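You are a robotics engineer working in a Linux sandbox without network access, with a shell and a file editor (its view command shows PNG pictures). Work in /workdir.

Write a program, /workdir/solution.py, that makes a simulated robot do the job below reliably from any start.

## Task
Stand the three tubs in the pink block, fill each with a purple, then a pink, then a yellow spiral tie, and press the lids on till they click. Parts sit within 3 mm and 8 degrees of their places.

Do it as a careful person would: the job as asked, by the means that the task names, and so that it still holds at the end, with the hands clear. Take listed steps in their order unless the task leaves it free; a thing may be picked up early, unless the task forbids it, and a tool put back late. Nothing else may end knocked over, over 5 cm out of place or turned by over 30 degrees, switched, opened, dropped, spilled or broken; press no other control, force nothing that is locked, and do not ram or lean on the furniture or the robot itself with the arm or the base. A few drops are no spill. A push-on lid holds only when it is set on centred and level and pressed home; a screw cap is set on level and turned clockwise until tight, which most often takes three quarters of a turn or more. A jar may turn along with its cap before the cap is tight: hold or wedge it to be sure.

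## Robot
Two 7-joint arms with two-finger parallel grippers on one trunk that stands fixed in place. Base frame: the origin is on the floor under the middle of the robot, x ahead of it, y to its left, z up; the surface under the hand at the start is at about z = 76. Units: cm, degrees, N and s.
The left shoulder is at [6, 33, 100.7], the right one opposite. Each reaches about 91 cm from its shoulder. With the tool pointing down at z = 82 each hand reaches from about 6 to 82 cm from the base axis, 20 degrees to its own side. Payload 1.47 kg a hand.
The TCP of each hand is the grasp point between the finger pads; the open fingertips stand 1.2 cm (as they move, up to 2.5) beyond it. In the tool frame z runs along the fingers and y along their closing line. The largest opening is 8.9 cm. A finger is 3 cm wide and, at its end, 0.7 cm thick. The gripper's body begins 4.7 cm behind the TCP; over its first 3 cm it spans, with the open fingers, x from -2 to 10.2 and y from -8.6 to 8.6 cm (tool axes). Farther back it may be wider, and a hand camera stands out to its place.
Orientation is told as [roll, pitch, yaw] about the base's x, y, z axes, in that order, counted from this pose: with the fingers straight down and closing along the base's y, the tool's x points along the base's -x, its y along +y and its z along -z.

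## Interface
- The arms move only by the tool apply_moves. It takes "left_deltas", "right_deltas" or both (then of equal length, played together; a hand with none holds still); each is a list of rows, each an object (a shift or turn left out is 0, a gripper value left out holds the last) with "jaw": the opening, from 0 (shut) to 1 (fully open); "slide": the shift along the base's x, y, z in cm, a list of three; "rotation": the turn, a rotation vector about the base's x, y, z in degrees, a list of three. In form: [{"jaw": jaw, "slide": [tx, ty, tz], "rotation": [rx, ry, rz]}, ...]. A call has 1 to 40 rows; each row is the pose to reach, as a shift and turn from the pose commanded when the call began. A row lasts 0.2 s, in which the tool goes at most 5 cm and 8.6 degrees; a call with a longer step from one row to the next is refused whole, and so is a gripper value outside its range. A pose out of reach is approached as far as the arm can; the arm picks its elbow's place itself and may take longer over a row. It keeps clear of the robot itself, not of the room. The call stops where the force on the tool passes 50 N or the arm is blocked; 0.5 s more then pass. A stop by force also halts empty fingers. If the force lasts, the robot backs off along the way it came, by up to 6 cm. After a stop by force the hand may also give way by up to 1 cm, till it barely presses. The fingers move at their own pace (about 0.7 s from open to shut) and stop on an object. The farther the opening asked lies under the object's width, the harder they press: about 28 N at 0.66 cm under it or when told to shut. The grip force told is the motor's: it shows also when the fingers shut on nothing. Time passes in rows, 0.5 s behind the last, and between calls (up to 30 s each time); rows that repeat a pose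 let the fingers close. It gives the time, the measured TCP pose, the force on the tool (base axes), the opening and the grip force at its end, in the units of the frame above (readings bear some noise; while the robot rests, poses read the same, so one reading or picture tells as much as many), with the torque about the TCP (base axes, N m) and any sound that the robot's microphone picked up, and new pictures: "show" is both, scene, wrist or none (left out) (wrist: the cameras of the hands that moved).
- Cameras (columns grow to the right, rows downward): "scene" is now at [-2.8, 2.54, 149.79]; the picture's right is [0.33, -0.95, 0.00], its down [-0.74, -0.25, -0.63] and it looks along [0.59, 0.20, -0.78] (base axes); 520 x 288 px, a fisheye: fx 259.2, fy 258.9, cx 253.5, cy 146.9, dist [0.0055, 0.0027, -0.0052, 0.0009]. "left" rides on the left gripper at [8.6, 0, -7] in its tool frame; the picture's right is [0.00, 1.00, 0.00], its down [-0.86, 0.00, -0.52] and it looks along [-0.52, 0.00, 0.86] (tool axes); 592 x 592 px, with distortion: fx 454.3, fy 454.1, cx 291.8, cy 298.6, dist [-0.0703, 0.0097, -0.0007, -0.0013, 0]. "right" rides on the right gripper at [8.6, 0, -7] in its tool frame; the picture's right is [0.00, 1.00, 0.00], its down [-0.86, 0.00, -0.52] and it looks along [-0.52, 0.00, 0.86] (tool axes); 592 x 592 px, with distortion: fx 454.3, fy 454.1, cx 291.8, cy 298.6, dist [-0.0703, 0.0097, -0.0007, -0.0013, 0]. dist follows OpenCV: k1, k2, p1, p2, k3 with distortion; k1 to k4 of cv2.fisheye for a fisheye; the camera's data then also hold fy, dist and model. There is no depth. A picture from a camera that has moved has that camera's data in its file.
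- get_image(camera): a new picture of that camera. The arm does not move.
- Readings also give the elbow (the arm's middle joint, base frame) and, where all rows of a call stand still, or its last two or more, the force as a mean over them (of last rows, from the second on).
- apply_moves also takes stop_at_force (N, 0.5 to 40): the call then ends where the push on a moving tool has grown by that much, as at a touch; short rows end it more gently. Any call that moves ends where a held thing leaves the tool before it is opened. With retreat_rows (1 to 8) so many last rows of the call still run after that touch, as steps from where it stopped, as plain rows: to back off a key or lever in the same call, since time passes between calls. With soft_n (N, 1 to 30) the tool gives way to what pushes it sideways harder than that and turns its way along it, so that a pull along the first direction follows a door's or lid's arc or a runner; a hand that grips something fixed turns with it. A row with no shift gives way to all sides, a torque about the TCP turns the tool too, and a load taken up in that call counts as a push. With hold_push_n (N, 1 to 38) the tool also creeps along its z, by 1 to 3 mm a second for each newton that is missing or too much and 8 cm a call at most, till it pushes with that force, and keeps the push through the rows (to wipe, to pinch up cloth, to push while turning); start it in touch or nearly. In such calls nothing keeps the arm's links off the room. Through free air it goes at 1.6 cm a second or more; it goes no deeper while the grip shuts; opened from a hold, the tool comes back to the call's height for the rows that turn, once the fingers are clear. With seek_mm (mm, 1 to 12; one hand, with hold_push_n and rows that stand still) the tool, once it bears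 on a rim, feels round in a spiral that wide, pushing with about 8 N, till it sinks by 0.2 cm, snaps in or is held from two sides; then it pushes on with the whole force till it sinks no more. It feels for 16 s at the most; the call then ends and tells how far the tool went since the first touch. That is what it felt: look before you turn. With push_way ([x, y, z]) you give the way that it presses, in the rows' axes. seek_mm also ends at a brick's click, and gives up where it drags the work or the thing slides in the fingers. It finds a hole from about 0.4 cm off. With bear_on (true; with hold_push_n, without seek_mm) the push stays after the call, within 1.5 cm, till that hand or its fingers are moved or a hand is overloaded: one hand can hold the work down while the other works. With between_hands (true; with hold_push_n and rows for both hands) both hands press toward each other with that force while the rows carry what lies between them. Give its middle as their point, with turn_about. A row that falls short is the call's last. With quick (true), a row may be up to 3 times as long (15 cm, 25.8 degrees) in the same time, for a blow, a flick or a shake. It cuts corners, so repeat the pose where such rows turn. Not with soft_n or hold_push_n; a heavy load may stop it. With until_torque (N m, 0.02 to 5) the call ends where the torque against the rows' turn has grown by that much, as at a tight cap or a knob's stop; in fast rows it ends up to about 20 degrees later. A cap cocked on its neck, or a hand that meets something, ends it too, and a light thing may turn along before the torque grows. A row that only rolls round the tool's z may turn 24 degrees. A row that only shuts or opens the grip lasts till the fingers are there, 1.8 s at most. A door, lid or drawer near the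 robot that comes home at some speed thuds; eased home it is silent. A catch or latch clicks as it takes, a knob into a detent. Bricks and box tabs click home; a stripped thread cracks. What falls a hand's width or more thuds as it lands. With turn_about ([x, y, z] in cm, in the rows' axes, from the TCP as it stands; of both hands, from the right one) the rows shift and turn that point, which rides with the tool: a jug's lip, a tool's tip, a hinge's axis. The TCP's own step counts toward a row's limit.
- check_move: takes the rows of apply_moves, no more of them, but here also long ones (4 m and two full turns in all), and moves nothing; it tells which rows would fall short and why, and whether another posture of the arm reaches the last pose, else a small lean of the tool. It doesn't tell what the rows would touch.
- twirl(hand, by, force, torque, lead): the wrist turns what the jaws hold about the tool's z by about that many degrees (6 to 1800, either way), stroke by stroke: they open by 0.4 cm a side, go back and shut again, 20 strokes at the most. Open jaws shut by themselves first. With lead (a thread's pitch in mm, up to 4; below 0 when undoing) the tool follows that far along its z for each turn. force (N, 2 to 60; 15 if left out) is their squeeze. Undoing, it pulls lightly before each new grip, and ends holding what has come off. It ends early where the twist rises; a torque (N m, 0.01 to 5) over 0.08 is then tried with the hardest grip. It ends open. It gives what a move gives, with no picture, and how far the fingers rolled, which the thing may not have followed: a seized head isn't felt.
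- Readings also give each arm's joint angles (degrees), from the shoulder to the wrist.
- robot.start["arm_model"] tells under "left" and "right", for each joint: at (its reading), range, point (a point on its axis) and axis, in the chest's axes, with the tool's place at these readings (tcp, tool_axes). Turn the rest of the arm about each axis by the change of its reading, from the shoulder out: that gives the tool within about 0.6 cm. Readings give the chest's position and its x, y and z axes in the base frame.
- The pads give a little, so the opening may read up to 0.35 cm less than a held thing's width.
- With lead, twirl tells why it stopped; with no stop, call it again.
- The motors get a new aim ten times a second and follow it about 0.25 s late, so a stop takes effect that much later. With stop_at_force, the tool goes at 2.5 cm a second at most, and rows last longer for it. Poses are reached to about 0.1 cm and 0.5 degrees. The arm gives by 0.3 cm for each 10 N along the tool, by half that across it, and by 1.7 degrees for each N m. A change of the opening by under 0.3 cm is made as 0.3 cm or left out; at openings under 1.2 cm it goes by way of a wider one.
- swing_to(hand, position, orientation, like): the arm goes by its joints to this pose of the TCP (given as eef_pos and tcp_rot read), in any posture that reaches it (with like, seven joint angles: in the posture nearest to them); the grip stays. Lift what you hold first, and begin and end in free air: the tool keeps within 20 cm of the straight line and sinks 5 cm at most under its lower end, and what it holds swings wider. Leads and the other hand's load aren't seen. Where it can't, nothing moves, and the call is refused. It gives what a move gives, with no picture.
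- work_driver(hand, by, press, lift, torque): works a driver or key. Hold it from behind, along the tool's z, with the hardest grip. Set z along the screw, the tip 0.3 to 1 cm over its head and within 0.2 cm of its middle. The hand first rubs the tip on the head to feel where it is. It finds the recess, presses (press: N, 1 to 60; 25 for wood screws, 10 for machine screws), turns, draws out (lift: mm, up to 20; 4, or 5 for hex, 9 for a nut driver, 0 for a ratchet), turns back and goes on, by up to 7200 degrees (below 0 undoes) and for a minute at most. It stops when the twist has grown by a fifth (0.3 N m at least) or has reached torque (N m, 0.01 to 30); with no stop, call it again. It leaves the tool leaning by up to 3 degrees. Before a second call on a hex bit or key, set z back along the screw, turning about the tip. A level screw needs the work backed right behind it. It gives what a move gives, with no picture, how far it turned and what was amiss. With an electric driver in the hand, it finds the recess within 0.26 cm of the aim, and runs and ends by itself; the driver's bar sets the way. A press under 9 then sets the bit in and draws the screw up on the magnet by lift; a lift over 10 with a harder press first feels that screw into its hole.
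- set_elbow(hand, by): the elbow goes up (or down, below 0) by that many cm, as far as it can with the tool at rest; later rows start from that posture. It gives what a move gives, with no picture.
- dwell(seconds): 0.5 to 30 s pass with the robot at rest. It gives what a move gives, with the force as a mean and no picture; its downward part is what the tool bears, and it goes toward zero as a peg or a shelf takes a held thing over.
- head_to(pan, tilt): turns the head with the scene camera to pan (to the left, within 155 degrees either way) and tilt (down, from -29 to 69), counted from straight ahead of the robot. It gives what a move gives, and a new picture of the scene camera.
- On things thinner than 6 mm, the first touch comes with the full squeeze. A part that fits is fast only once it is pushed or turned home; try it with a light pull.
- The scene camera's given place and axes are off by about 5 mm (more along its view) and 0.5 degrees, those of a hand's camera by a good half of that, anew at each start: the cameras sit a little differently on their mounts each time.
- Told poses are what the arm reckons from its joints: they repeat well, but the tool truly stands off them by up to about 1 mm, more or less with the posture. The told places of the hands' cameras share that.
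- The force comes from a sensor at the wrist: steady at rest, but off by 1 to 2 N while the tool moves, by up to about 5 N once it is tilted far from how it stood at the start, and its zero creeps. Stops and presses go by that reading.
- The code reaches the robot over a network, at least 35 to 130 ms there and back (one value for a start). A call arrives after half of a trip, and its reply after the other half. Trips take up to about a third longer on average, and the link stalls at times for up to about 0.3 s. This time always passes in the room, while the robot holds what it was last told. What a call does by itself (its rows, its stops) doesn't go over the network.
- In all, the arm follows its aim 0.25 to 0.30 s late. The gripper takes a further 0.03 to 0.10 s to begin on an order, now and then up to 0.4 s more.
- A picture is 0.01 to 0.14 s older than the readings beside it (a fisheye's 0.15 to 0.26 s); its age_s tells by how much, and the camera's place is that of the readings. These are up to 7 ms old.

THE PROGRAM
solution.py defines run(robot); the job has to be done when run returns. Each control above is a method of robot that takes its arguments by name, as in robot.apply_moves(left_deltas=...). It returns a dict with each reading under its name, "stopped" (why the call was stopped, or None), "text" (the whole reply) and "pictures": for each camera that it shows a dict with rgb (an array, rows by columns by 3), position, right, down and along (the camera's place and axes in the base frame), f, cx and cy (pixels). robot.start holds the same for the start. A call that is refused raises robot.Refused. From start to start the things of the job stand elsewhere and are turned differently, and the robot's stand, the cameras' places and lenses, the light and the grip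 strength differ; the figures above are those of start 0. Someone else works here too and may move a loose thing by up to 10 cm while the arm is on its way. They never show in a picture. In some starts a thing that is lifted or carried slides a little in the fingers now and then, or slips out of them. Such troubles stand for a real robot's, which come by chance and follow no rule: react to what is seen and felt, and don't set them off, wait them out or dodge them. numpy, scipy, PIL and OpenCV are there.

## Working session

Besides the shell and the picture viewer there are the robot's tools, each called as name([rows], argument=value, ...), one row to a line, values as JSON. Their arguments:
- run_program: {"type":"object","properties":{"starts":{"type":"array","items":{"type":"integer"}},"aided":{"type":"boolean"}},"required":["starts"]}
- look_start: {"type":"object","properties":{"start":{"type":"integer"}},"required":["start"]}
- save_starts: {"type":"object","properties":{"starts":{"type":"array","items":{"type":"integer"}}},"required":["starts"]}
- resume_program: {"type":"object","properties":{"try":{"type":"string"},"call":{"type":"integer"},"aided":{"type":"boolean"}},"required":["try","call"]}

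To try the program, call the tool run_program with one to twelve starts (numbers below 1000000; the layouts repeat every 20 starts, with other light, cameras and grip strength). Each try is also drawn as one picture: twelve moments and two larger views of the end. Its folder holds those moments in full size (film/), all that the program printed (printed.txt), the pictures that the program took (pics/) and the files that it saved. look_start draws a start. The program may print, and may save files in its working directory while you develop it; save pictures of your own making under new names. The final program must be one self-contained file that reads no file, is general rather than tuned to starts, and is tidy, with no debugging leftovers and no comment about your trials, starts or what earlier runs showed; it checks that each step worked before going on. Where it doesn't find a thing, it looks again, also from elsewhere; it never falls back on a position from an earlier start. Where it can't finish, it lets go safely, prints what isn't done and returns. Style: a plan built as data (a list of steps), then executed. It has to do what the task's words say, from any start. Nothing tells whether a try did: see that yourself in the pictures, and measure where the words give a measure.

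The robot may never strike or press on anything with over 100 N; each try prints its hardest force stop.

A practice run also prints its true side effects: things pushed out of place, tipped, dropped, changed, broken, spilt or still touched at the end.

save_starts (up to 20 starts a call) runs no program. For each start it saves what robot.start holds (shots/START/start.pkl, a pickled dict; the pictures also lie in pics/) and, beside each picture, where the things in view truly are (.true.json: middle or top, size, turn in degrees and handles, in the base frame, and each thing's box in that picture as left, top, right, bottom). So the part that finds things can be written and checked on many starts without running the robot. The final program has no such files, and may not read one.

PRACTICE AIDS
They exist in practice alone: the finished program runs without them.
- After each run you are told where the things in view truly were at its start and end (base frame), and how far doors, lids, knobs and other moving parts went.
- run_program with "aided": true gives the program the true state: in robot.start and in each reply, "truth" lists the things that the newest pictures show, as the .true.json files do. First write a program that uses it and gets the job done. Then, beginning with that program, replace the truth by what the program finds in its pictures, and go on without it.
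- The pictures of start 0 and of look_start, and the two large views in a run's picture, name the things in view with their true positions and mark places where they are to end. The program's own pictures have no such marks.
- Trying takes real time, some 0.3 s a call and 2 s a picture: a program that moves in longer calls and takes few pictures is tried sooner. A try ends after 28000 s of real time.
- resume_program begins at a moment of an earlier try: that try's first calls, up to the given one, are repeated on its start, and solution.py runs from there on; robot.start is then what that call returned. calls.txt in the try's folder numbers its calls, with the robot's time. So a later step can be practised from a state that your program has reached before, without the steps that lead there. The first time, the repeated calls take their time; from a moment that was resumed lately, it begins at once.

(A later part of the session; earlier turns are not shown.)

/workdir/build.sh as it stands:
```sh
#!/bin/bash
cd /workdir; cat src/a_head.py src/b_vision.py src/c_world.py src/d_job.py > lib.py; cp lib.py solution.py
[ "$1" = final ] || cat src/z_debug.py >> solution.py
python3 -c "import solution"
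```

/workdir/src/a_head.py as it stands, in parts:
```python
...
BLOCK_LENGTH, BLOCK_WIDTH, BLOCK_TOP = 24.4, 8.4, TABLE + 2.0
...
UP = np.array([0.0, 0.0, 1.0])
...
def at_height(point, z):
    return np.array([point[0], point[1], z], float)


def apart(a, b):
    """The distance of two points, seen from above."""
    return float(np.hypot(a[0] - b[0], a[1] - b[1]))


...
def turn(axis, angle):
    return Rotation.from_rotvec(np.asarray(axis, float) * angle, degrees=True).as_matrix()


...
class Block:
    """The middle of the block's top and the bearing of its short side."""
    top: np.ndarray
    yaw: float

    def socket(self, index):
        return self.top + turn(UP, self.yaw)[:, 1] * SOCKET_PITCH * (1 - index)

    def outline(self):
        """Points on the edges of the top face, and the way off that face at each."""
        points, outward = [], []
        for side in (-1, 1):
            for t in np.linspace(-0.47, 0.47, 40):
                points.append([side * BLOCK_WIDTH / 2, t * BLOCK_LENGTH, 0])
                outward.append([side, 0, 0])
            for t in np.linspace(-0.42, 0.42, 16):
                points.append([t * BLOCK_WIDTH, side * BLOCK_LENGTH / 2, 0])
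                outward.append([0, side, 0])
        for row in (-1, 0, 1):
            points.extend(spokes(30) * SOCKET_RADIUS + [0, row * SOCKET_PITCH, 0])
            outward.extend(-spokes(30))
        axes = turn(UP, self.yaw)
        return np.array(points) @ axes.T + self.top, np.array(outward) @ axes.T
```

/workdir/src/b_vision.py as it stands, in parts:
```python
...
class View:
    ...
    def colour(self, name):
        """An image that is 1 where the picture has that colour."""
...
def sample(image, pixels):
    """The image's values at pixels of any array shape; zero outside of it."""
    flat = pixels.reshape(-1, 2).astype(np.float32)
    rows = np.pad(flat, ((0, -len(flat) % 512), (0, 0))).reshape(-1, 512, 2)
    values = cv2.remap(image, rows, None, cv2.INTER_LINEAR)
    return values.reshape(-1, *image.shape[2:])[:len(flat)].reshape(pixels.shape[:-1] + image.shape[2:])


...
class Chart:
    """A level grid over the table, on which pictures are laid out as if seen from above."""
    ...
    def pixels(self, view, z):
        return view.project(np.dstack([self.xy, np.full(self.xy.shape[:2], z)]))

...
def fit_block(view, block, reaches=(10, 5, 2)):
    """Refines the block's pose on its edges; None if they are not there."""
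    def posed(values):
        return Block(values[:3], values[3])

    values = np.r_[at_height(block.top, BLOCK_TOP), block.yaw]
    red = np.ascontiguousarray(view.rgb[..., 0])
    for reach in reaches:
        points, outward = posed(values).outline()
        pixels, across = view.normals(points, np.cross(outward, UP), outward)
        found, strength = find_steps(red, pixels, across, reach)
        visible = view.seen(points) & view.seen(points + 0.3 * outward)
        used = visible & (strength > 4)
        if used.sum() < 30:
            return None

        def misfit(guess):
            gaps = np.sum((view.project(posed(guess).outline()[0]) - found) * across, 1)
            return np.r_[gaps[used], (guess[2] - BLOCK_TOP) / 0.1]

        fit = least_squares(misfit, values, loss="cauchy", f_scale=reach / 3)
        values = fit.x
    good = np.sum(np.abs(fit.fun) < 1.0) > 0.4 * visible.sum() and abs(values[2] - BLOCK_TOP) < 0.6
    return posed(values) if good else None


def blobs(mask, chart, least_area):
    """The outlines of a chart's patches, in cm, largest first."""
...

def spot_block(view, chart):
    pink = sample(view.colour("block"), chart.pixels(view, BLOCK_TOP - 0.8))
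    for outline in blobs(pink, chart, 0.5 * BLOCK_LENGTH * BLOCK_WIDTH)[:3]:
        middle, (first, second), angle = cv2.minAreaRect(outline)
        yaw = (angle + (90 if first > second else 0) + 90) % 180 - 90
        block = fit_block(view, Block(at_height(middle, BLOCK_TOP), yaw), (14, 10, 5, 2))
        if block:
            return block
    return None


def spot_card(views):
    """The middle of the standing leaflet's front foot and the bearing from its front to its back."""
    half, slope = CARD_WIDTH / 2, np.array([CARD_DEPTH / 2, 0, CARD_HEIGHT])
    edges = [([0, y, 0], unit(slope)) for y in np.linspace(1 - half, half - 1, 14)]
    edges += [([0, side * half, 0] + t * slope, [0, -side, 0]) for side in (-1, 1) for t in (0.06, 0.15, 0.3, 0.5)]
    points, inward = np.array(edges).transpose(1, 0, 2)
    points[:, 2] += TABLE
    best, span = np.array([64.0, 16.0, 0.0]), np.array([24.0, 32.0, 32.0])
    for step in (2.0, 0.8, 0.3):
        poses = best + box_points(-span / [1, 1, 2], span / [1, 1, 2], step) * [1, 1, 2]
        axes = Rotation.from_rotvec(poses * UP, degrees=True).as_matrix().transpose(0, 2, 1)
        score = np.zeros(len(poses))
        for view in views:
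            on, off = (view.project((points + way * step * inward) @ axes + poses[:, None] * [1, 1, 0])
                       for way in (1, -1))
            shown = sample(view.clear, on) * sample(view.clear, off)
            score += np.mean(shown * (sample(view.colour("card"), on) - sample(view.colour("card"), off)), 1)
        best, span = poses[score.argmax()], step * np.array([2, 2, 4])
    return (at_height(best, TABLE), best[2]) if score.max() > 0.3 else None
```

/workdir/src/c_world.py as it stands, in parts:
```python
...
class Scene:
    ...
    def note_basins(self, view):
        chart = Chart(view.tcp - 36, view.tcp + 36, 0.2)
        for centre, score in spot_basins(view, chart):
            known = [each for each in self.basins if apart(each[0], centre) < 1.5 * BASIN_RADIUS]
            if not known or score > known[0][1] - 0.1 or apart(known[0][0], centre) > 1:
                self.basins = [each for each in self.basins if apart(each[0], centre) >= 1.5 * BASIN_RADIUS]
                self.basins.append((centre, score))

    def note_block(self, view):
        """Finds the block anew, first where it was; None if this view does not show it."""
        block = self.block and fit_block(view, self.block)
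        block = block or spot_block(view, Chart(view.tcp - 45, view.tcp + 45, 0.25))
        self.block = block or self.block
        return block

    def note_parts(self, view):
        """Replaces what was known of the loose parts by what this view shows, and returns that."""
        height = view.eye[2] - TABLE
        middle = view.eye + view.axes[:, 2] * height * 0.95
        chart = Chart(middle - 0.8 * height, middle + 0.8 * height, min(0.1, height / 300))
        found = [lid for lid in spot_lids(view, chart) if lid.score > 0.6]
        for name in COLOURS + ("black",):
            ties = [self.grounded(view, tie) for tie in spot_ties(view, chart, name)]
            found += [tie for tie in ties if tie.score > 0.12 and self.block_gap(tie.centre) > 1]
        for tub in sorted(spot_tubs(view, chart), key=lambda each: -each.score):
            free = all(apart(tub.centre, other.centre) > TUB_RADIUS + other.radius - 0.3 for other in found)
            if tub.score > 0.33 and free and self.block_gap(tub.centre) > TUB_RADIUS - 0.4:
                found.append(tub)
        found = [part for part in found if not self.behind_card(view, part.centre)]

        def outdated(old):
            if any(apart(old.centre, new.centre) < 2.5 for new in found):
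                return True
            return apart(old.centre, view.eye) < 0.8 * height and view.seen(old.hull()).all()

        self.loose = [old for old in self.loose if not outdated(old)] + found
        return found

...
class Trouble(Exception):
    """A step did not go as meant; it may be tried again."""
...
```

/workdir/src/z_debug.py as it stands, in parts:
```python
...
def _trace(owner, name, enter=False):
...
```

```bash
cd /workdir && cat src/d_job.py src/z_debug.py
```

```text
# -------------------------------------------------------------------------------------- the job

class Job:
    def __init__(self, robot):
        self.robot, self.scene = robot, Scene()
        self.arms = [Arm(robot, "right"), Arm(robot, "left")]

    # Getting about.

    def room(self, poses, points, apart_from=None):
        cloud = np.concatenate([points @ tool_axes(pose).T + pose[:3] for pose in poses])
        return self.scene.clearance(cloud, apart_from)

    def route(self, arm, goal):
        """The lowest plain way to a pose that keeps the hand and its load clear."""
        if self.scene.block is None:
            return [raised_to(arm.aim, min(goal[2], 108)), goal]
        points = hand_points(arm.reading("opening") if arm.load else FULL_OPENING)
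        points = np.concatenate([points, arm.load.hull()]) if arm.load else points
        routes = []
        for z in np.arange(min(arm.aim[2], goal[2]), 113, 1.5):
            start, end = raised_to(arm.aim, z), raised_to(goal, z)
            for back in (0, 7, 14):
                ends = [pose - [back * (pose[0] > 38), 0, 0, 0, 0, 0] for pose in (start, end)]
                path = [start, *ends, end]
                poses = [pose for pose in arm.steps(path, 3, 15) if pose[2] > z - 0.01]
                routes.append((self.room(poses, points), path + [goal]))
                if routes[-1][0] > 1.5:
                    return routes[-1][1]
        return max(routes, key=lambda route: route[0])[1]

    def make_way(self, arm):
        """Sends the other arm to its rest."""
        for other in self.arms:
            rest = np.array(RESTS[other.side], float)
            if other is not arm and np.abs(other.aim - rest).max() > 5:
                other.move(self.route(other, rest), pace=4.8)

    def travel(self, arm, goal, opening=None):
        self.make_way(arm)
        arm.move(self.route(arm, np.array(goal, float)), pace=3.5 if arm.load else 4.8, opening=opening, pause=1)

    def grip_poses(self, arm, part):
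        """The poses in which this hand can hold a part where it is, roomiest first."""
        opening, closed, lift = GRIPS[part.kind]
        z = part.centre[2] - part.height / 2 + lift + tip_reach(closed + 0.4)
        points, options = hand_points(opening), []
        for yaw in arm.yaws(part.centre):
            pose = np.r_[part.centre[:2], z, 0, 0, yaw]
            room = self.room([pose], points, part.centre)
            options.append((min(room, 1.2) - 0.002 * abs(yaw - self.scene.block.yaw), pose))
        return [pose for _, pose in sorted(options, key=lambda option: -option[0])]

    # Finding things.

    def survey(self):
        views = []
        for arm in self.arms:
            pictures = []
            for pose in LOOKOUTS[arm.side]:
                self.travel(arm, pose, FULL_OPENING)
                pictures.append(arm.picture())
            if not arm.mount.any():
                raw = [View(*picture, arm.mount, arm.balance) for picture in pictures]
                arm.mount, arm.balance = calibrate(raw), white_balance(raw)
            views += [View(*picture, arm.mount, arm.balance) for picture in pictures]
        self.scene.card = spot_card(views)
        for view in views:
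            self.scene.note_basins(view)
            self.scene.note_block(view)
        if self.scene.block is None:
            raise Trouble("the pink block is not in sight")
        parts = [part for view in views for part in self.scene.note_parts(view)]
        self.scene.loose = []
        for part in sorted(parts, key=lambda each: -each.score):
            if all(apart(part.centre, other.centre) > 3 for other in self.scene.loose):
                self.scene.loose.append(part)

    def choose(self, name):
        """The rightmost of the clearest parts of that name; the sockets are filled from the right."""
        if not any(part.name == name for part in self.scene.loose):
            self.survey()
        wanted = 3 - sum(each == name for each, _ in self.scene.fitted)
        parts = sorted((part for part in self.scene.loose if part.name == name), key=lambda each: -each.score)
        if not parts:
            raise Trouble("it is not in sight")
        return min(parts[:wanted], key=lambda part: part.centre[1])

    def find_again(self, view, part):
        self.scene.note_basins(view)
        same = [each for each in self.scene.note_parts(view) if each.name == part.name]
        if part in self.scene.loose:
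            self.scene.loose.remove(part)
        now = min(same, key=lambda each: apart(each.centre, part.centre), default=None)
        if now is None or apart(now.centre, part.centre) > 1.5:
            raise Trouble("it is no longer where it was seen")
        return now

    # Handling.

    def pick(self, arm, part):
        opening, closed, _ = GRIPS[part.kind]
        self.make_way(arm)
        for pose in self.grip_poses(arm, part)[::2]:
            if arm.can_follow(self.route(arm, lifted(pose, 8)) + [pose]):
                break
        else:
            raise Trouble("it is out of reach")
        self.travel(arm, lifted(pose, 8), opening)
        for above in (2.8, 0):
            view = arm.look()
            part = self.find_again(view, part)
            pose[:2] = (arm.pose()[:3] + part.centre - view.tcp)[:2]
            if above:
                arm.move([lifted(pose, above)], pace=2, pause=1)
            elif arm.move([raised_to(pose, arm.aim[2]), pose], pace=0.5, touch=4):
                if arm.aim[2] > pose[2] + 0.3:
                    raise Trouble("the fingers met something")
                arm.move([lifted(arm.aim, 0.15)])
        arm.set_fingers(closed)
        if abs(arm.reading("opening") - 2 * part.radius) > 0.28:
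            arm.set_fingers(opening)
            raise Trouble("the grip missed")
        self.scene.loose.remove(part)
        pose = arm.pose()
        arm.load = Part(part.name, np.array([0, 0, pose[2] - part.centre[2]]), axis=-UP)
        arm.move([lifted(arm.aim, 1.5)], pace=0.75)

    def holding_pose(self, arm, target):
        pose = self.grip_poses(arm, target)[0]
        pose[:3] = target.centre - tool_axes(pose) @ arm.load.centre
        return pose

    def free_spot(self):
        """An empty place on the table before the block that both hands reach."""
        block = self.scene.block
        spots = block.top + box_points((-22, -18, 0), (-8, 14, 0), 1.5)

        def merit(spot):
            stretch = max(apart(spot, arm.shoulder) for arm in self.arms)
            room = self.scene.clearance(at_height(spot, TABLE)[None])
            in_basin = any(apart(spot, centre) < BASIN_RADIUS for centre, _ in self.scene.basins)
            return min(room, 7) - 0.03 * apart(spot, block.top) - max(0, stretch - REACH + 4) - 20 * in_basin

        return max(spots, key=merit)

    def set_down(self, arm):
        """Lays the load on the table."""
        part = Part(arm.load.name, at_height(self.free_spot(), TABLE + arm.load.height / 2))
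        pose = self.holding_pose(arm, part)
        self.travel(arm, lifted(pose, 1.5))
        arm.move([lifted(pose, -0.1)], pace=0.25, touch=3)
        arm.move([lifted(arm.aim, 0.1)])
        arm.release()
        self.scene.loose.append(part)
        arm.move([lifted(pose, 5)], pace=1.5)
        return part

    def fetch(self, name, socket):
        """Picks a part up; the result is the arm that holds it and reaches the socket."""
        part, goal = self.choose(name), self.scene.block.socket(socket)

        def stretch(arm):
            return max(apart(part.centre, arm.shoulder), apart(goal, arm.shoulder))

        if min(map(stretch, self.arms)) > REACH:
            helper = min(self.arms, key=lambda arm: apart(part.centre, arm.shoulder))
            self.pick(helper, part)
            part = self.set_down(helper)
        arm = min(self.arms, key=stretch)
        self.pick(arm, part)
        return arm

    def line_up(self, arm, socket, underside):
        """Brings the load over a socket, level, with its underside at that height."""
        name = arm.load.name
        seat = self.scene.seat(name, socket)
        rise = underside + seat.height / 2 - seat.centre[2]
        pose = self.holding_pose(arm, seat if seat.kind != "tie" else Part(name, seat.centre + rise * UP))
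        pose[2] = seat.centre[2] + rise + arm.load.centre[2]
        over = raised_to(lifted(pose, 1.0), RIM_TOP + 3.4)
        before = over - np.r_[turn(UP, self.scene.block.yaw)[:, 0] * 8, 0, 0, 0]
        if seat.kind == "tie":
            self.travel(arm, before)
            arm.move([over], pace=2.5, pause=1)
        else:
            self.travel(arm, over)
        for attempt in range(5):
            view = arm.look()
            if not self.scene.note_block(view):
                raise Trouble("the block is not where it was seen")
            held = locate_held(view, arm.held(view))
            arm.take(view, held)
            error = at_height(self.scene.block.socket(socket), underside + held.height / 2) - held.centre
            error[2] += self.scene.block.top[2] - BLOCK_TOP
            if np.hypot(*error[:2]) < 0.06 + 0.02 * attempt and abs(error[2]) < 0.15:
                return error
            arm.move([arm.aim + np.r_[error[:2], 0, 0, 0, 0], arm.aim + np.r_[error, 0, 0, 0]], pace=0.6, pause=1)
        return error * 0

    def inspect(self, arm, name, socket):
        """Rises, and finds a part in or on its socket."""
        arm.move([raised_to(arm.aim, RIM_TOP + 6)], pace=1.5, pause=1)
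        view = arm.look()
        self.scene.note_block(view)
        seat = self.scene.seat(name, socket)
        part = locate(view, seat, with_foot=False)
        return part.score, apart(part.centre, seat.centre)

    # The steps.

    def stand_tub(self, name, socket):
        arm = self.fetch(name, socket)
        error = self.line_up(arm, socket, BLOCK_TOP + 0.25)
        home = arm.aim + np.r_[error[:2], error[2] + SOCKET_FLOOR - BLOCK_TOP - 0.25, 0, 0, 0]
        arm.move([lifted(home, -0.5)], pace=0.25, touch=4)
        if arm.pose()[2] > home[2] + 0.35:
            raise Trouble("the tub caught on the socket")
        arm.release()
        score, offset = self.inspect(arm, name, socket)
        self.scene.fitted.append((name, socket))

    def add_tie(self, name, socket):
        arm = self.fetch(name, socket)
        self.line_up(arm, socket, RIM_TOP + 0.1)
        arm.release()
        score, offset = self.inspect(arm, name, socket)
        self.scene.fitted.append((name, socket))

    def close_tub(self, name, socket):
        arm = self.fetch(name, socket)
        arm.sounds = ""
        error = self.line_up(arm, socket, RIM_TOP + 0.25)
        home = arm.aim + np.r_[error[:2], error[2] + LID_TOP - LID_HEIGHT - RIM_TOP - 0.25, 0, 0, 0]
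        arm.move([lifted(home, -0.4)], pace=0.2, touch=3)
        if arm.pose()[2] > home[2] + 0.45:
            raise Trouble("the lid caught on the rim")
        arm.release()
        score, offset = self.inspect(arm, name, socket)
        top = np.r_[self.scene.block.socket(socket)[:2], LID_TOP + tip_reach(2.4), 0, 0, arm.aim[5]]
        arm.move([lifted(top, 1.0)], pace=0.8, opening=2.4, pause=1)
        arm.move([lifted(top, -1.3)], pace=0.2, touch=27)
        arm.move([lifted(top, 4)], pace=1.5)
        if "snap" not in arm.sounds:
            raise Trouble("the lid did not click")
        self.scene.fitted.append((name, socket))

    def back_off(self):
        for arm in self.arms:
            if arm.load and arm.reading("opening") < GRIPS[arm.load.kind][1] + 0.15:
                arm.load = None
            if arm.aim[2] < 100:
                arm.move([raised_to(arm.aim, 86)], pace=1.5)
                if arm.load:
                    self.set_down(arm)
                arm.move([raised_to(arm.aim, 94)], opening=FULL_OPENING, pause=1)
                self.scene.note_parts(arm.look())


PLAN = ([(Job.stand_tub, "tub", socket) for socket in (2, 1, 0)]
        + [(Job.add_tie, colour, socket) for colour in COLOURS for socket in (2, 1, 0)]
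        + [(Job.close_tub, "lid", socket) for socket in (2, 1, 0)])


def run(robot):
    job = Job(robot)
    job.survey()
    for action, name, socket in PLAN:
        for attempt in range(3):
            try:
                action(job, name, socket)
                break
            except Trouble as trouble:
                print(name, socket, trouble)
                job.back_off()
        else:
            print("not done", name, socket)
            break
    job.make_way(None)


# ---- development logging
import pickle as _pk, time as _time, traceback as _tb
np.set_printoptions(precision=2, suppress=True, linewidth=200)
_S = dict(n=0, truth=[], t=0, log=None, last={})
def _log(*a):
    if _S['log'] is None: _S['log'] = open('log.txt', 'w')
    print(f"[{_S['n']} {_S['t']}]", *a, file=_S['log'], flush=True)
_TN = {'tub': 'tie tub', 'lid': 'tub lid', 'tie': 'spiral hair tie'}
def _true(p):
    c = [t for t in _S['truth'] if t['name'] == _TN[p.kind]]
    if not c: return ''
    t = min(c, key=lambda t: np.linalg.norm(t['centre'] - p.centre))
    return f" err{p.centre - t['centre']} ttilt {t['tilt']}"
def _fmt(x):
    if isinstance(x, Part): return f"<{x.name} {x.centre} s{x.score:.2f} t{x.tilt:.1f}{_true(x)}>"
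    if isinstance(x, Arm): return x.side
    if isinstance(x, (View, Job, Scene)): return ''
    if isinstance(x, Block): return f"<block {x.top} {x.yaw:.1f}>"
    if isinstance(x, (list, tuple)): return '(' + ' '.join(map(_fmt, x)) + ')'
    if isinstance(x, float): return f'{x:.2f}'
    return str(x)
def _trace(owner, name, enter=False):
    if (name not in owner) if isinstance(owner, dict) else not hasattr(owner, name): return
    f = owner[name] if isinstance(owner, dict) else getattr(owner, name)
    def g(*a, **k):
        if enter: _log('>>', name, _fmt(a))
        try: r = f(*a, **k)
        except Trouble as e:
            _log('!!', name, e); raise
        if not enter: _log(name, '->', _fmt(r))
        return r
    if isinstance(owner, dict): owner[name] = g
    else: setattr(owner, name, g)
for _n in 'fetch pick set_down line_up back_off survey search right_up press tamp'.split(): _trace(Job, _n, True)
for _n in 'choose find_again inspect line_up'.split(): _trace(Job, _n)
_trace(globals(), 'locate_held'); _trace(globals(), 'calibrate'); _trace(globals(), 'spot_card')
class _Spy:
    def __init__(s, r): s.r = r; s.start = r.start; s.Refused = r.Refused
    def __getattr__(s, name):
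        def f(**k):
            r = getattr(s.r, name)(**k); _S['n'] += 1
            if 'time' in r: _S['t'] = r['time']; _S['last'] = r
            if name == 'get_image':
                _S['truth'] = r.get('truth', []); c = k['camera']
                arm = [a for a in _S['job'].arms if a.side == c]
                if arm: _pk.dump(dict(pic=r['pictures'][c], truth=_S['truth'], opening=arm[0].reading('opening'), mount=arm[0].mount, balance=arm[0].balance, side=c, load=arm[0].load and vars(arm[0].load), fitted=list(_S['job'].scene.fitted)), open(f"v{_S['n']:04d}.pkl", 'wb'))
                _log('pic', c)
            elif name == 'apply_moves':
                h = 'left' if 'left_deltas' in k else 'right'
                _log('   mv', h[0], len(k[h + '_deltas']), r[h + '_eef_pos'], r[h + '_tcp_rot'], 'F', r[h + '_contact_force'], 'o', r[h + '_opening'], r[h + '_grip_force'], 'q', np.round(r[h + '_joint angles']).astype(int), (r['stopped'] or '')[:90], r.get('heard', ''))
            elif name == 'check_move': _log('   check', r['text'][:200])
            return r
        return f
_run, _init = run, Job.__init__
def _i(self, robot): _S['job'] = self; _init(self, robot)
Job.__init__ = _i
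def run(robot):
    t0 = _time.time()
    try: _run(_Spy(robot))
    except Exception: _log(_tb.format_exc()); raise
    finally: _log('wall', round(_time.time() - t0), 'cpu', round(_time.process_time()))
```

```bash
cd /workdir && python3 - <<'E'
import re
p='src/a_head.py'; s=open(p).read()
s=s.replace('''    top: np.ndarray
    yaw: float

    def socket''','''    top: np.ndarray
    yaw: float
    score: float = 0.0

    def socket''')
open(p,'w').write(s)
p='src/b_vision.py'; s=open(p).read()
s=s.replace('''    """Refines the block's pose on its edges; None if they are not there."""''','''    """Refines the block's pose on its edges; the score counts edges found less edges missed."""''')
s=s.replace('''        if used.sum() < 30:
            return None
''','''        if used.sum() < 30:
            return posed(values)
''')
s=s.replace('''    good = np.sum(np.abs(fit.fun) < 1.0) > 0.4 * visible.sum() and abs(values[2] - BLOCK_TOP) < 0.6
    return posed(values) if good else None
''','''    score = (np.sum(np.abs(fit.fun) < 1.0) - 0.4 * visible.sum()) / len(points)
    return Block(values[:3], values[3], score * (abs(values[2] - BLOCK_TOP) < 0.6))
''')
a=s.index('def spot_block'); b=s.index('def spot_card')
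s=s[:a]+'''def spot_blocks(view, chart):
    """The block fitted to each large pink patch, from either end, since a patch may be cut off."""
    pink, blocks = sample(view.colour("block"), chart.pixels(view, BLOCK_TOP - 0.8)), []
    for outline in blobs(pink, chart, 0.4 * BLOCK_LENGTH * BLOCK_WIDTH)[:3]:
        middle, (first, second), angle = cv2.minAreaRect(outline)
        yaw = (angle + (90 if first > second else 0) + 90) % 180 - 90
        missing = turn(UP, yaw)[:, 1] * (BLOCK_LENGTH - max(first, second))
        blocks += [fit_block(view, Block(at_height(middle, BLOCK_TOP) + end * missing, yaw), (14, 10, 5, 2))
                   for end in (-0.5, 0.5)]
    return blocks


'''+s[b:]
open(p,'w').write(s)
p='src/c_world.py'; s=open(p).read()
a=s.index('    def note_block'); b=s.index('    def note_parts')
s=s[:a]+'''    def note_block(self, *views):
        """Finds the block anew; None if these views do not show it."""
        known = [fit_block(view, self.block) for view in views if self.block]
        fresh = [block for view in views for block in spot_blocks(view, Chart(view.tcp - 45, view.tcp + 45, 0.25))]
        ranked = [(block.score + 0.02, block) for block in known] + [(block.score, block) for block in fresh]
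        score, block = max(ranked, key=lambda each: each[0], default=(0, None))
        if score < 0.05:
            return None
        self.block = block
        return block

'''+s[b:]
s=s.replace('''            if not known or score > known[0][1] - 0.1 or apart(known[0][0], centre) > 1:''','''            if not known or score > known[0][1] - 0.1 or (apart(known[0][0], centre) > 1.5 and score > 0.35):''')
open(p,'w').write(s)
p='src/d_job.py'; s=open(p).read()
s=s.replace('''            self.scene.note_block(view)
        if self.scene.block is None:
            raise Trouble("the pink block is not in sight")''','''        if not self.scene.note_block(*views):
            raise Trouble("the pink block is not in sight")''')
open(p,'w').write(s)
p='src/z_debug.py'; s=open(p).read()
s=s.replace('{x.yaw:.1f}>"','{x.yaw:.1f} s{x.score:.2f}>"')
s=s.replace("_trace(globals(), 'locate_held');","_trace(Scene, 'note_block'); _trace(globals(), 'locate_held');")
open(p,'w').write(s)
E
./build.sh; cat dev/t_survey.py; python3 dev/t_survey.py 2>&1 | grep -i -E "block|start|basin" | head -30
```

```text
import sys; sys.path.insert(0,'/workdir')
from lib import *
import pickle,time
np.set_printoptions(precision=1,suppress=True,linewidth=150)
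for s in [101,105,107,110]:
    t0=time.time();views=[]
    for h,ks in(('right','R2 R1'),('left','L3 L4 L2 L1')):
        P=[(pickle.load(open(f'runs/008_start{s}/{k}.pkl','rb'))['pictures'][h],8.88) for k in ks.split()]
        raw=[View(*p,np.zeros(6),np.ones(3)) for p in P];m,b=calibrate(raw),white_balance(raw);views+=[View(*p,m,b) for p in P]
    sc=Scene();sc.card=spot_card(views)
    for v in views: sc.note_basins(v);sc.note_block(v)
    parts=[p for v in views for p in sc.note_parts(v)];L=[]
    for part in sorted(parts, key=lambda each: -each.score):
        if all(apart(part.centre, other.centre) > 3 for other in L):L.append(part)
    print(s,round(time.time()-t0),sc.card,sc.block,sc.basins);print([f'{p.name}{p.centre[:2]}{p.score:.2f}' for p in L])
101 9 (array([69.9, 13.3, 76. ]), np.float64(6.545454545454545)) Block(top=array([55.5, 14.2, 77.9]), yaw=np.float64(2.210280719560954), score=np.float64(0.6049504950495049)) [(array([ 42.5, -12.2]), np.float64(0.5834906206374312)), (array([45.7, 45.3]), np.float64(0.6286012802836047))]
105 7 (array([58.4, 20.2, 76. ]), np.float64(-2.1090909090909076)) Block(top=array([50.8, 15. , 78. ]), yaw=np.float64(-1.5671714876294762), score=np.float64(0.6)) [(array([ 41.1, -16.2]), np.float64(0.5457486165327786)), (array([35.8, 47.8]), np.float64(0.5064312079708123))]
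107 8 (array([65.9, 25.2, 76. ]), np.float64(2.10909090909091)) Block(top=array([58.1, 18. , 77.9]), yaw=np.float64(6.364468522667658), score=np.float64(0.6049504950495049)) [(array([ 49.2, -17.6]), np.float64(0.5215379306872269)), (array([47.4, 48.8]), np.float64(0.5971281515720556))]
110 7 (array([70.1, 17.2, 76. ]), np.float64(5.090909090909092)) Block(top=array([59.2, 21.4, 77.8]), yaw=np.float64(-15.65242703523729), score=np.float64(0.5059405940594058)) [(array([39.5, -8.9]), np.float64(0.5564197218458347)), (array([40.4, 52.7]), np.float64(0.6609452884226672))]
```

run_program(starts=[0], aided=true)

```text
start 0: the program ran to its end; ended at 430 s after 311 calls; force stops 0; side effects: none; picture: runs/009_start0/film.png
truly, at the start (base frame, cm): counter display block middle [59.4, 19.1, 77.0], turned -92.0 degrees; tie tub middle [47.0, 29.5, 77.8], turned 99.0 degrees; spiral hair tie middle [50.4, 50.9, 76.9], turned 92.0 degrees; spiral hair tie middle [53.3, -6.6, 76.9], turned 116.0 degrees; tie tub middle [50.6, 18.9, 77.8], turned -98.0 degrees; spiral hair tie middle [44.4, -13.1, 76.9], turned 139.0 degrees; spiral hair tie middle [43.7, 52.1, 76.9], turned 149.0 degrees; spiral hair tie middle [55.4, -13.1, 76.9], turned 173.0 degrees; tie tub middle [48.9, 11.6, 77.8], turned -90.0 degrees; spiral hair tie middle [53.7, 56.8, 76.9], turned 172.0 degrees; spiral hair tie middle [49.9, -17.1, 76.9], turned -164.0 degrees; spiral hair tie middle [46.5, -6.6, 76.9], turned -147.0 degrees; tub lid middle [37.4, 38.6, 76.6], turned 0.0 degrees; tub lid middle [34.2, 20.7, 76.6], turned -170.0 degrees; tub lid middle [35.5, 7.9, 76.6], turned -168.0 degrees; second spiral tie basin middle [49.9, -11.3, 79.0], turned -81.0 degrees
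truly, at the end (base frame, cm): counter display block middle [59.4, 19.1, 77.0], turned -92.0 degrees; tie tub middle [59.5, 26.8, 78.4], turned 110.0 degrees; spiral hair tie middle [59.3, 19.3, 77.5], turned -33.0 degrees; spiral hair tie middle [59.1, 19.2, 78.4], turned 70.0 degrees; spiral hair tie middle [59.4, 26.9, 79.3], turned 57.0 degrees; tie tub middle [59.3, 19.1, 78.4], turned -75.0 degrees; spiral hair tie middle [59.0, 11.4, 77.5], turned 108.0 degrees; spiral hair tie middle [59.3, 26.8, 78.4], turned 47.0 degrees; tie tub middle [59.1, 11.3, 78.4], turned -106.0 degrees; spiral hair tie middle [59.4, 26.9, 77.5], turned 133.0 degrees; spiral hair tie middle [58.9, 11.3, 78.4], turned 103.0 degrees; spiral hair tie middle [59.1, 19.2, 79.3], turned 92.0 degrees; tub lid middle [37.4, 38.6, 76.6], turned 0.0 degrees; tub lid middle [47.2, 17.0, 76.6], turned -172.0 degrees; tub lid middle [59.1, 11.3, 80.0], turned -138.0 degrees; first spiral tie basin middle [47.9, 56.1, 79.0], turned -88.0 degrees
pink 0 it is no longer where it was seen
lid 1 the block is not where it was seen
lid 1 it is no longer where it was seen
lid 1 it is no longer where it was seen
not done lid 1
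```

View /workdir/runs/009_start0/film.png

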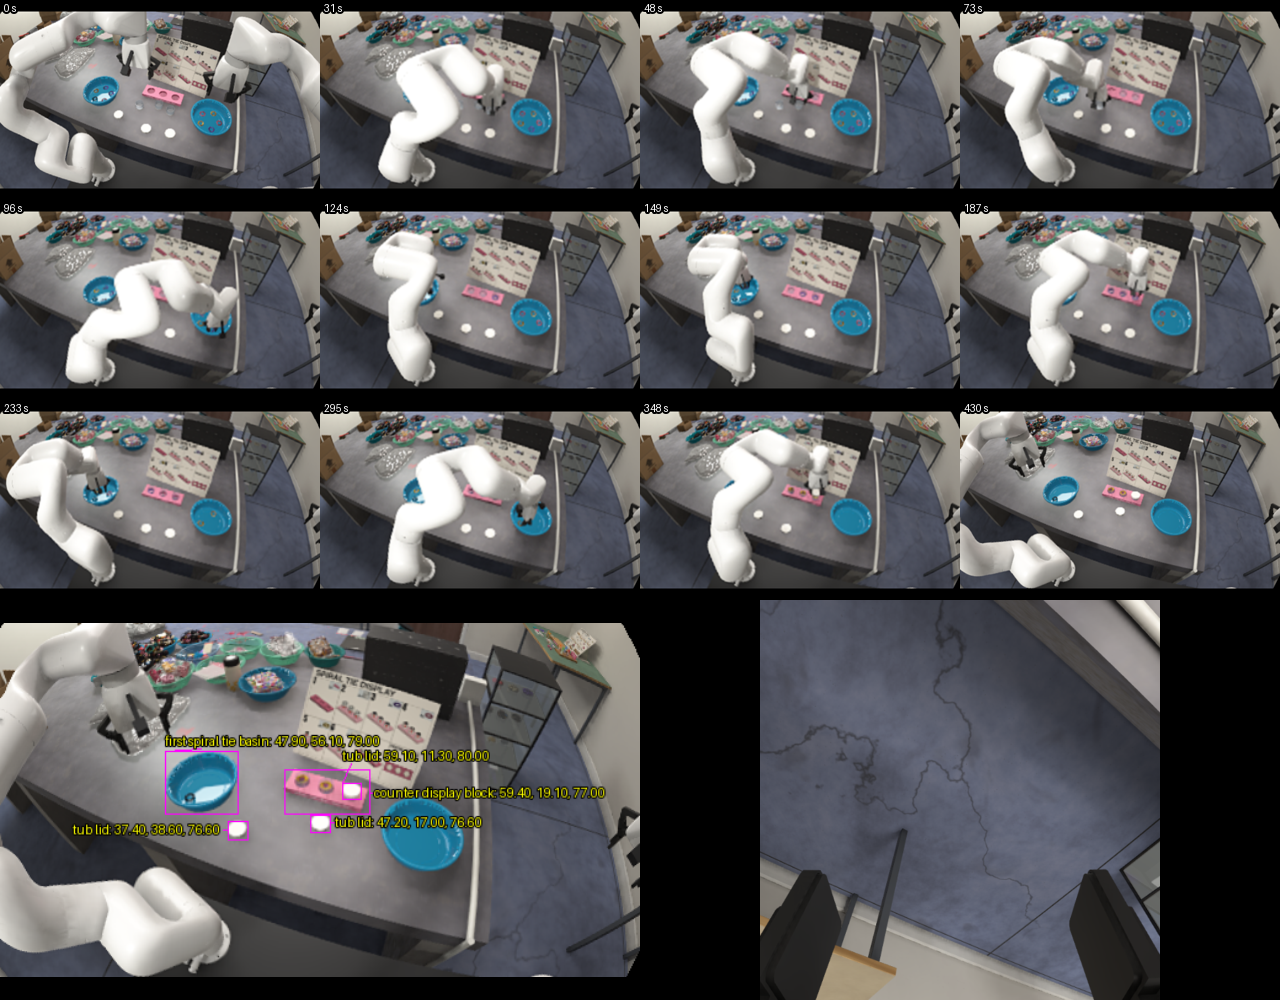

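```bash
cd /workdir && grep -v "   mv\|pic \|   check" runs/009_start0/log.txt | cut -c1-150 | head -120; tail -1 runs/009_start0/log.txt
```

```text
[0 0] >> survey ()
[5 5.7] calibrate -> [ 0.08 -0.35  0.28  0.1   0.01  0.03]
[14 16.0] calibrate -> [-0.    0.23 -0.18  0.13  0.14 -0.04]
[14 16.0] spot_card -> ([69.64 14.44 76.  ] -9.89)
[14 16.0] note_block -> <block [59.42 19.13 78.  ] -1.6 s0.60>
[14 16.0] >> fetch ( tub 2)
[14 16.0] choose -> <tub [48.99 11.58 77.8 ] s0.72 t0.0 err[ 0.09 -0.02  0.  ] ttilt 0>
[14 16.0] >> pick ( left <tub [48.99 11.58 77.8 ] s0.72 t0.0 err[ 0.09 -0.02  0.  ] ttilt 0>)
[17 26.1] find_again -> <tub [49.01 11.6  77.8 ] s0.77 t0.0 err[ 0.11 -0.    0.  ] ttilt 0>
[19 28.0] find_again -> <tub [49.03 11.55 77.8 ] s0.71 t0.0 err[ 0.13 -0.05  0.  ] ttilt 0>
[22 33.5] >> line_up ( left 2 78.25)
[24 35.9] note_block -> <block [59.42 19.1  78.  ] -1.7 s0.30>
[24 35.9] locate_held -> <tub [59.23 11.25 81.36] s0.61 t0.0 err[ 0.13 -0.05 -0.04] ttilt 0>
[26 38.5] note_block -> <block [59.45 19.08 78.  ] -1.7 s0.28>
[26 38.5] locate_held -> <tub [59.19 11.3  80.05] s0.71 t0.0 err[ 0.09 -0.    0.05] ttilt 0>
[26 38.5] line_up -> [ 0.03 -0.02 -0.  ]
[30 44.7] note_block -> <block [59.41 19.09 77.99] -1.7 s0.34>
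[30 44.7] inspect -> (0.66 0.02)
[30 44.7] >> fetch ( tub 1)
[30 44.7] choose -> <tub [50.75 18.91 77.8 ] s0.69 t0.0 err[0.15 0.01 0.  ] ttilt 0>
[30 44.7] >> pick ( left <tub [50.75 18.91 77.8 ] s0.69 t0.0 err[0.15 0.01 0.  ] ttilt 0>)
[33 46.6] find_again -> <tub [50.68 18.86 77.8 ] s0.76 t0.0 err[ 0.08 -0.04  0.  ] ttilt 0>
[35 48.5] find_again -> <tub [50.75 18.87 77.8 ] s0.76 t0.0 err[ 0.15 -0.03  0.  ] ttilt 0>
[38 53.2] >> line_up ( left 1 78.25)
[40 55.5] note_block -> <block [59.45 19.12 77.98] -1.7 s0.34>
[40 55.5] locate_held -> <tub [59.5  19.03 81.33] s0.62 t0.0 err[ 0.2   0.03 -0.07] ttilt 0>
[42 58.4] note_block -> <block [59.41 19.1  77.98] -1.7 s0.34>
[42 58.4] locate_held -> <tub [59.41 19.13 80.02] s0.68 t0.1 err[0.11 0.03 0.02] ttilt 0>
[42 58.4] line_up -> [ 0.   -0.03  0.01]
[46 64.6] note_block -> <block [59.4  19.08 77.96] -1.7 s0.43>
[46 64.6] inspect -> (0.70 0.06)
[46 64.6] >> fetch ( tub 0)
[46 64.6] choose -> <tub [47.01 29.5  77.8 ] s0.72 t0.0 err[0.01 0.   0.  ] ttilt 0>
[46 64.6] >> pick ( left <tub [47.01 29.5  77.8 ] s0.72 t0.0 err[0.01 0.   0.  ] ttilt 0>)
[49 66.8] find_again -> <tub [47.02 29.48 77.8 ] s0.75 t0.0 err[ 0.02 -0.02  0.  ] ttilt 0>
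[51 68.8] find_again -> <tub [47.03 29.46 77.8 ] s0.64 t0.0 err[ 0.03 -0.04  0.  ] ttilt 0>
[54 73.8] >> line_up ( left 0 78.25)
[56 75.5] note_block -> <block [59.41 19.13 77.97] -1.7 s0.23>
[56 75.5] locate_held -> <tub [59.72 26.8  81.29] s0.65 t0.5 err[ 0.12 -0.   -0.01] ttilt 0>
[58 78.3] note_block -> <block [59.42 19.11 77.97] -1.7 s0.21>
[58 78.3] locate_held -> <tub [59.57 26.98 80.04] s0.64 t0.3 err[ 0.17 -0.02 -0.06] ttilt 0>
[60 80.8] note_block -> <block [59.44 19.11 77.95] -1.7 s0.20>
[60 80.8] locate_held -> <tub [59.72 26.91 80.03] s0.65 t0.0 err[ 0.12  0.01 -0.07] ttilt 0>
[60 80.8] line_up -> [-0.05 -0.   -0.03]
[64 87.2] note_block -> <block [59.41 19.1  77.97] -1.7 s0.27>
[64 87.2] inspect -> (0.71 0.08)
[64 87.2] >> fetch ( purple 2)
[64 87.2] choose -> <purple [ 44.56 -13.49  76.88] s0.26 t0.0 err[ 0.16 -0.39 -0.02] ttilt 0>
[64 87.2] >> pick ( left <purple [ 44.56 -13.49  76.88] s0.26 t0.0 err[ 0.16 -0.39 -0.02] ttilt 0>)
[67 90.5] find_again -> <purple [ 44.37 -13.17  76.88] s0.32 t0.0 err[-0.03 -0.07 -0.02] ttilt 0>
[69 92.6] find_again -> <purple [ 44.43 -13.2   76.88] s0.37 t0.0 err[ 0.03 -0.1  -0.02] ttilt 0>
[72 97.5] >> line_up ( left 2 80.30)
[75 102.4] note_block -> <block [59.43 19.11 78.  ] -1.6 s0.25>
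[75 102.4] locate_held -> <purple [59.49 11.27 81.5 ] s0.59 t7.4 err[ 0.29 -0.03 -0.2 ] ttilt 0>
[77 105.5] note_block -> <block [59.41 19.1  78.03] -1.7 s0.21>
[77 105.5] locate_held -> <purple [59.26 11.29 80.7 ] s0.59 t8.9 err[ 0.36 -0.01 -0.3 ] ttilt 0>
[79 108.2] note_block -> <block [59.42 19.07 78.02] -1.7 s0.21>
[79 108.2] locate_held -> <purple [59.23 11.29 80.82] s0.59 t9.0 err[ 0.33 -0.11 -0.28] ttilt 0>
[79 108.2] line_up -> [-0.04 -0.02 -0.04]
[82 112.3] note_block -> <block [59.44 19.09 77.98] -1.7 s0.29>
[82 112.3] inspect -> (0.35 0.10)
[82 112.3] >> fetch ( purple 1)
[82 112.3] choose -> <purple [50.76 50.84 76.88] s0.23 t0.0 err[-8.24 39.44 -0.62] ttilt 0>
[82 112.3] >> pick ( left <purple [50.76 50.84 76.88] s0.23 t0.0 err[-8.24 39.44 -0.62] ttilt 0>)
[85 117.0] find_again -> <purple [50.41 50.8  76.88] s0.33 t0.0 err[ 0.01 -0.1  -0.02] ttilt 0>
[87 119.1] find_again -> <purple [50.48 50.79 76.88] s0.35 t0.0 err[ 0.08 -0.11 -0.02] ttilt 0>
[90 124.0] >> line_up ( left 1 80.30)
[93 130.4] note_block -> <block [59.41 19.12 77.99] -1.7 s0.31>
[93 130.4] locate_held -> <purple [60.02 18.99 81.25] s0.49 t10.3 err[ 0.62 -0.11 -0.55] ttilt 0>
[95 133.5] note_block -> <block [59.43 19.1  78.  ] -1.7 s0.30>
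[95 133.5] locate_held -> <purple [59.53 19.17 80.64] s0.47 t13.3 err[ 0.73 -0.13 -0.66] ttilt 0>
[97 136.1] note_block -> <block [59.42 19.06 77.99] -1.7 s0.31>
[97 136.1] locate_held -> <purple [59.36 19.03 80.82] s0.47 t12.3 err[ 0.56 -0.17 -0.58] ttilt 0>
[97 136.1] line_up -> [ 0.05  0.04 -0.07]
[100 140.1] note_block -> <block [59.41 19.07 78.  ] -1.7 s0.40>
[100 140.1] inspect -> (0.35 0.19)
[100 140.1] >> fetch ( purple 0)
[100 140.1] choose -> <purple [53.81 56.8  76.88] s0.27 t0.0 err[-5.49 37.5  -0.62] ttilt 0>
[100 140.1] >> pick ( left <purple [53.81 56.8  76.88] s0.27 t0.0 err[-5.49 37.5  -0.62] ttilt 0>)
[105 143.2] find_again -> <purple [53.65 56.76 76.88] s0.33 t0.0 err[-0.05 -0.04 -0.02] ttilt 0>
[107 145.2] find_again -> <purple [53.71 56.8  76.88] s0.38 t0.0 err[ 0.01 -0.   -0.02] ttilt 0>
[110 150.0] >> line_up ( left 0 80.30)
[113 155.0] note_block -> <block [59.39 19.06 77.99] -1.7 s0.20>
[113 155.0] locate_held -> <purple [59.88 26.84 81.46] s0.57 t7.4 err[ 0.28 -0.06 -0.24] ttilt 0>
[115 157.8] note_block -> <block [59.42 19.07 77.98] -1.7 s0.18>
[115 157.8] locate_held -> <purple [59.65 26.84 80.75] s0.56 t9.5 err[ 0.35 -0.06 -0.25] ttilt 0>
[115 157.8] line_up -> [ 0.    0.02 -0.  ]
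[118 161.9] note_block -> <block [59.39 19.09 77.93] -1.7 s0.32>
[118 161.9] inspect -> (0.35 0.11)
[118 161.9] >> fetch ( pink 2)
[118 161.9] choose -> <pink [ 49.96 -17.22  76.88] s0.25 t0.0 err[ 0.06 -0.12 -0.02] ttilt 0>
[118 161.9] >> pick ( left <pink [ 49.96 -17.22  76.88] s0.25 t0.0 err[ 0.06 -0.12 -0.02] ttilt 0>)
[121 165.8] find_again -> <pink [ 49.96 -17.18  76.88] s0.37 t0.0 err[ 0.06 -0.08 -0.02] ttilt 0>
[123 167.8] find_again -> <pink [ 49.99 -17.13  76.88] s0.39 t0.0 err[ 0.09 -0.03 -0.02] ttilt 0>
[126 172.7] >> line_up ( left 2 80.30)
[129 178.5] note_block -> <block [59.43 19.11 78.02] -1.7 s0.28>
[129 178.5] locate_held -> <pink [59.39 11.32 81.46] s0.34 t6.9 err[ 0.39  0.02 -0.24] ttilt 0>
[131 181.5] note_block -> <block [59.41 19.08 77.99] -1.7 s0.27>
[131 181.5] locate_held -> <pink [59.01 11.3  80.52] s0.48 t14.2 err[ 0.21 -0.1  -0.58] ttilt 0>
[133 184.1] note_block -> <block [59.4  19.1  78.01] -1.6 s0.25>
[133 184.1] locate_held -> <pink [59.27 11.28 81.15] s0.37 t3.5 err[ 0.17 -0.02 -0.15] ttilt 0>
[135 186.9] note_block -> <block [59.4  19.08 77.97] -1.7 s0.25>
[135 186.9] locate_held -> <pink [59.12 11.26 80.37] s0.48 t13.7 err[ 0.22 -0.04 -0.53] ttilt 0>
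[137 189.5] note_block -> <block [59.4  19.1  78.01] -1.7 s0.25>
[137 189.5] locate_held -> <pink [59.24 11.29 81.08] s0.39 t3.9 err[ 0.24 -0.01 -0.12] ttilt 0>
[138 192.3] line_up -> [-0.  0. -0.]
[141 194.9] note_block -> <block [59.42 19.06 77.99] -1.7 s0.34>
[141 194.9] inspect -> (0.35 0.20)
[141 194.9] >> fetch ( pink 1)
[141 194.9] choose -> <pink [53.31 -6.66 76.88] s0.16 t0.0 err[ 0.01 -0.06 -0.02] ttilt 0>
[141 194.9] >> pick ( left <pink [53.31 -6.66 76.88] s0.16 t0.0 err[ 0.01 -0.06 -0.02] ttilt 0>)
[144 197.7] find_again -> <pink [53.31 -6.63 76.88] s0.39 t0.0 err[ 0.01 -0.03 -0.02] ttilt 0>
[146 199.7] find_again -> <pink [53.31 -6.67 76.88] s0.43 t0.0 err[ 0.01 -0.07 -0.02] ttilt 0>
[149 204.6] >> line_up ( left 1 80.30)
[152 209.4] note_block -> <block [59.4 19.1 78. ] -1.7 s0.35>
[152 209.4] locate_held -> <pink [59.83 19.   81.28] s0.34 t7.3 err[ 0.43 -0.1  -0.42] ttilt 0>
[154 212.2] note_block -> <block [59.42 19.06 78.  ] -1.7 s0.35>
[154 212.2] locate_held -> <pink [59.13 19.06 80.67] s0.47 t15.1 err[ 0.23 -0.04 -0.53] ttilt 0>
[156 215.0] note_block -> <block [59.41 19.08 77.98] -1.7 s0.31>
[156 215.0] locate_held -> <pink [59.62 19.09 80.91] s0.38 t4.9 err[ 0.32 -0.01 -0.29] ttilt 0>
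[311 429.9] wall 773 cpu 92
```

```bash
cd /workdir && grep -v "   mv\|pic \|   check" runs/009_start0/log.txt | cut -c1-130 | grep -B4 -A3 '!!' | head -70; grep -i "snap\|heard" runs/009_start0/log.txt | cut -c1-250; grep check runs/009_start0/log.txt | cut -c1-260 | sed -n '1p;6,8p'
```

```text
[164 225.9] >> fetch ( pink 0)
[164 225.9] choose -> <pink [43.67 52.11 76.88] s0.25 t0.0 err[-15.73  25.21  -0.62] ttilt 0>
[164 225.9] >> pick ( left <pink [43.67 52.11 76.88] s0.25 t0.0 err[-15.73  25.21  -0.62] ttilt 0>)
[167 229.1] find_again -> <pink [43.71 52.06 76.88] s0.38 t0.0 err[ 0.01 -0.04 -0.02] ttilt 0>
[169 231.2] !! find_again it is no longer where it was seen
[169 231.2] !! pick it is no longer where it was seen
[169 231.2] !! fetch it is no longer where it was seen
[169 231.2] >> back_off ()
[172 234.2] >> fetch ( pink 0)
[172 234.2] choose -> <pink [49.51 51.76 76.88] s0.32 t0.0 err[-0.09 -0.14 -0.02] ttilt 0>
--
[279 390.2] find_again -> <lid [34.32 20.65 76.62] s0.91 t0.0 err[ 0.12 -0.05  0.03] ttilt 0>
[281 392.2] find_again -> <lid [34.34 20.62 76.62] s0.93 t0.0 err[ 0.14 -0.08  0.03] ttilt 0>
[284 396.9] >> line_up ( left 1 80.45)
[286 400.0] note_block -> None
[286 400.0] !! line_up the block is not where it was seen
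[286 400.0] !! line_up the block is not where it was seen
[286 400.0] >> back_off ()
[287 402.2] >> set_down ( left)
[294 412.7] >> fetch ( lid 1)
[294 412.7] choose -> <lid [47.26 17.01 76.62] s0.91 t0.0 err[0.06 0.01 0.03] ttilt 0>
[294 412.7] >> pick ( left <lid [47.26 17.01 76.62] s0.91 t0.0 err[0.06 0.01 0.03] ttilt 0>)
[297 414.6] find_again -> <lid [47.25 17.   76.62] s0.90 t0.0 err[0.05 0.   0.03] ttilt 0>
[299 416.5] !! find_again it is no longer where it was seen
[299 416.5] !! pick it is no longer where it was seen
[299 416.5] !! fetch it is no longer where it was seen
[299 416.5] >> back_off ()
[302 419.7] >> fetch ( lid 1)
[302 419.7] choose -> <lid [47.25 17.01 76.62] s0.91 t0.0 err[0.05 0.01 0.03] ttilt 0>
[302 419.7] >> pick ( left <lid [47.25 17.01 76.62] s0.91 t0.0 err[0.05 0.01 0.03] ttilt 0>)
[305 421.6] find_again -> <lid [47.27 17.01 76.62] s0.91 t0.0 err[0.07 0.01 0.03] ttilt 0>
[307 423.6] !! find_again it is no longer where it was seen
[307 423.6] !! pick it is no longer where it was seen
[307 423.6] !! fetch it is no longer where it was seen
[307 423.6] >> back_off ()
[311 429.9] wall 773 cpu 92
[261 360.4]    mv l 12 [59.33, 11.1, 83.04] [-0.3, -0.3, 27.8] F [-5.4, 1.4, 18.5] o 2.48 1.8 q [  33   30  -13  101    8   50 -135]  snap
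[15 16.0]    check every row is in reach
[101 140.1]    check left hand would fall short: row 4, 5 (row 4: joint 7 at its end (1 is at the shoulder); short by 4.6 cm and 153.0 degrees; another posture of the arm reaches the last pose)
[102 140.1]    check left hand would fall short: row 4, 5 (row 4: joint 7 at its end (1 is at the shoulder); short by 4.5 cm and 148.0 degrees; another posture of the arm reaches the last pose)
[103 140.1]    check every row is in reach
```

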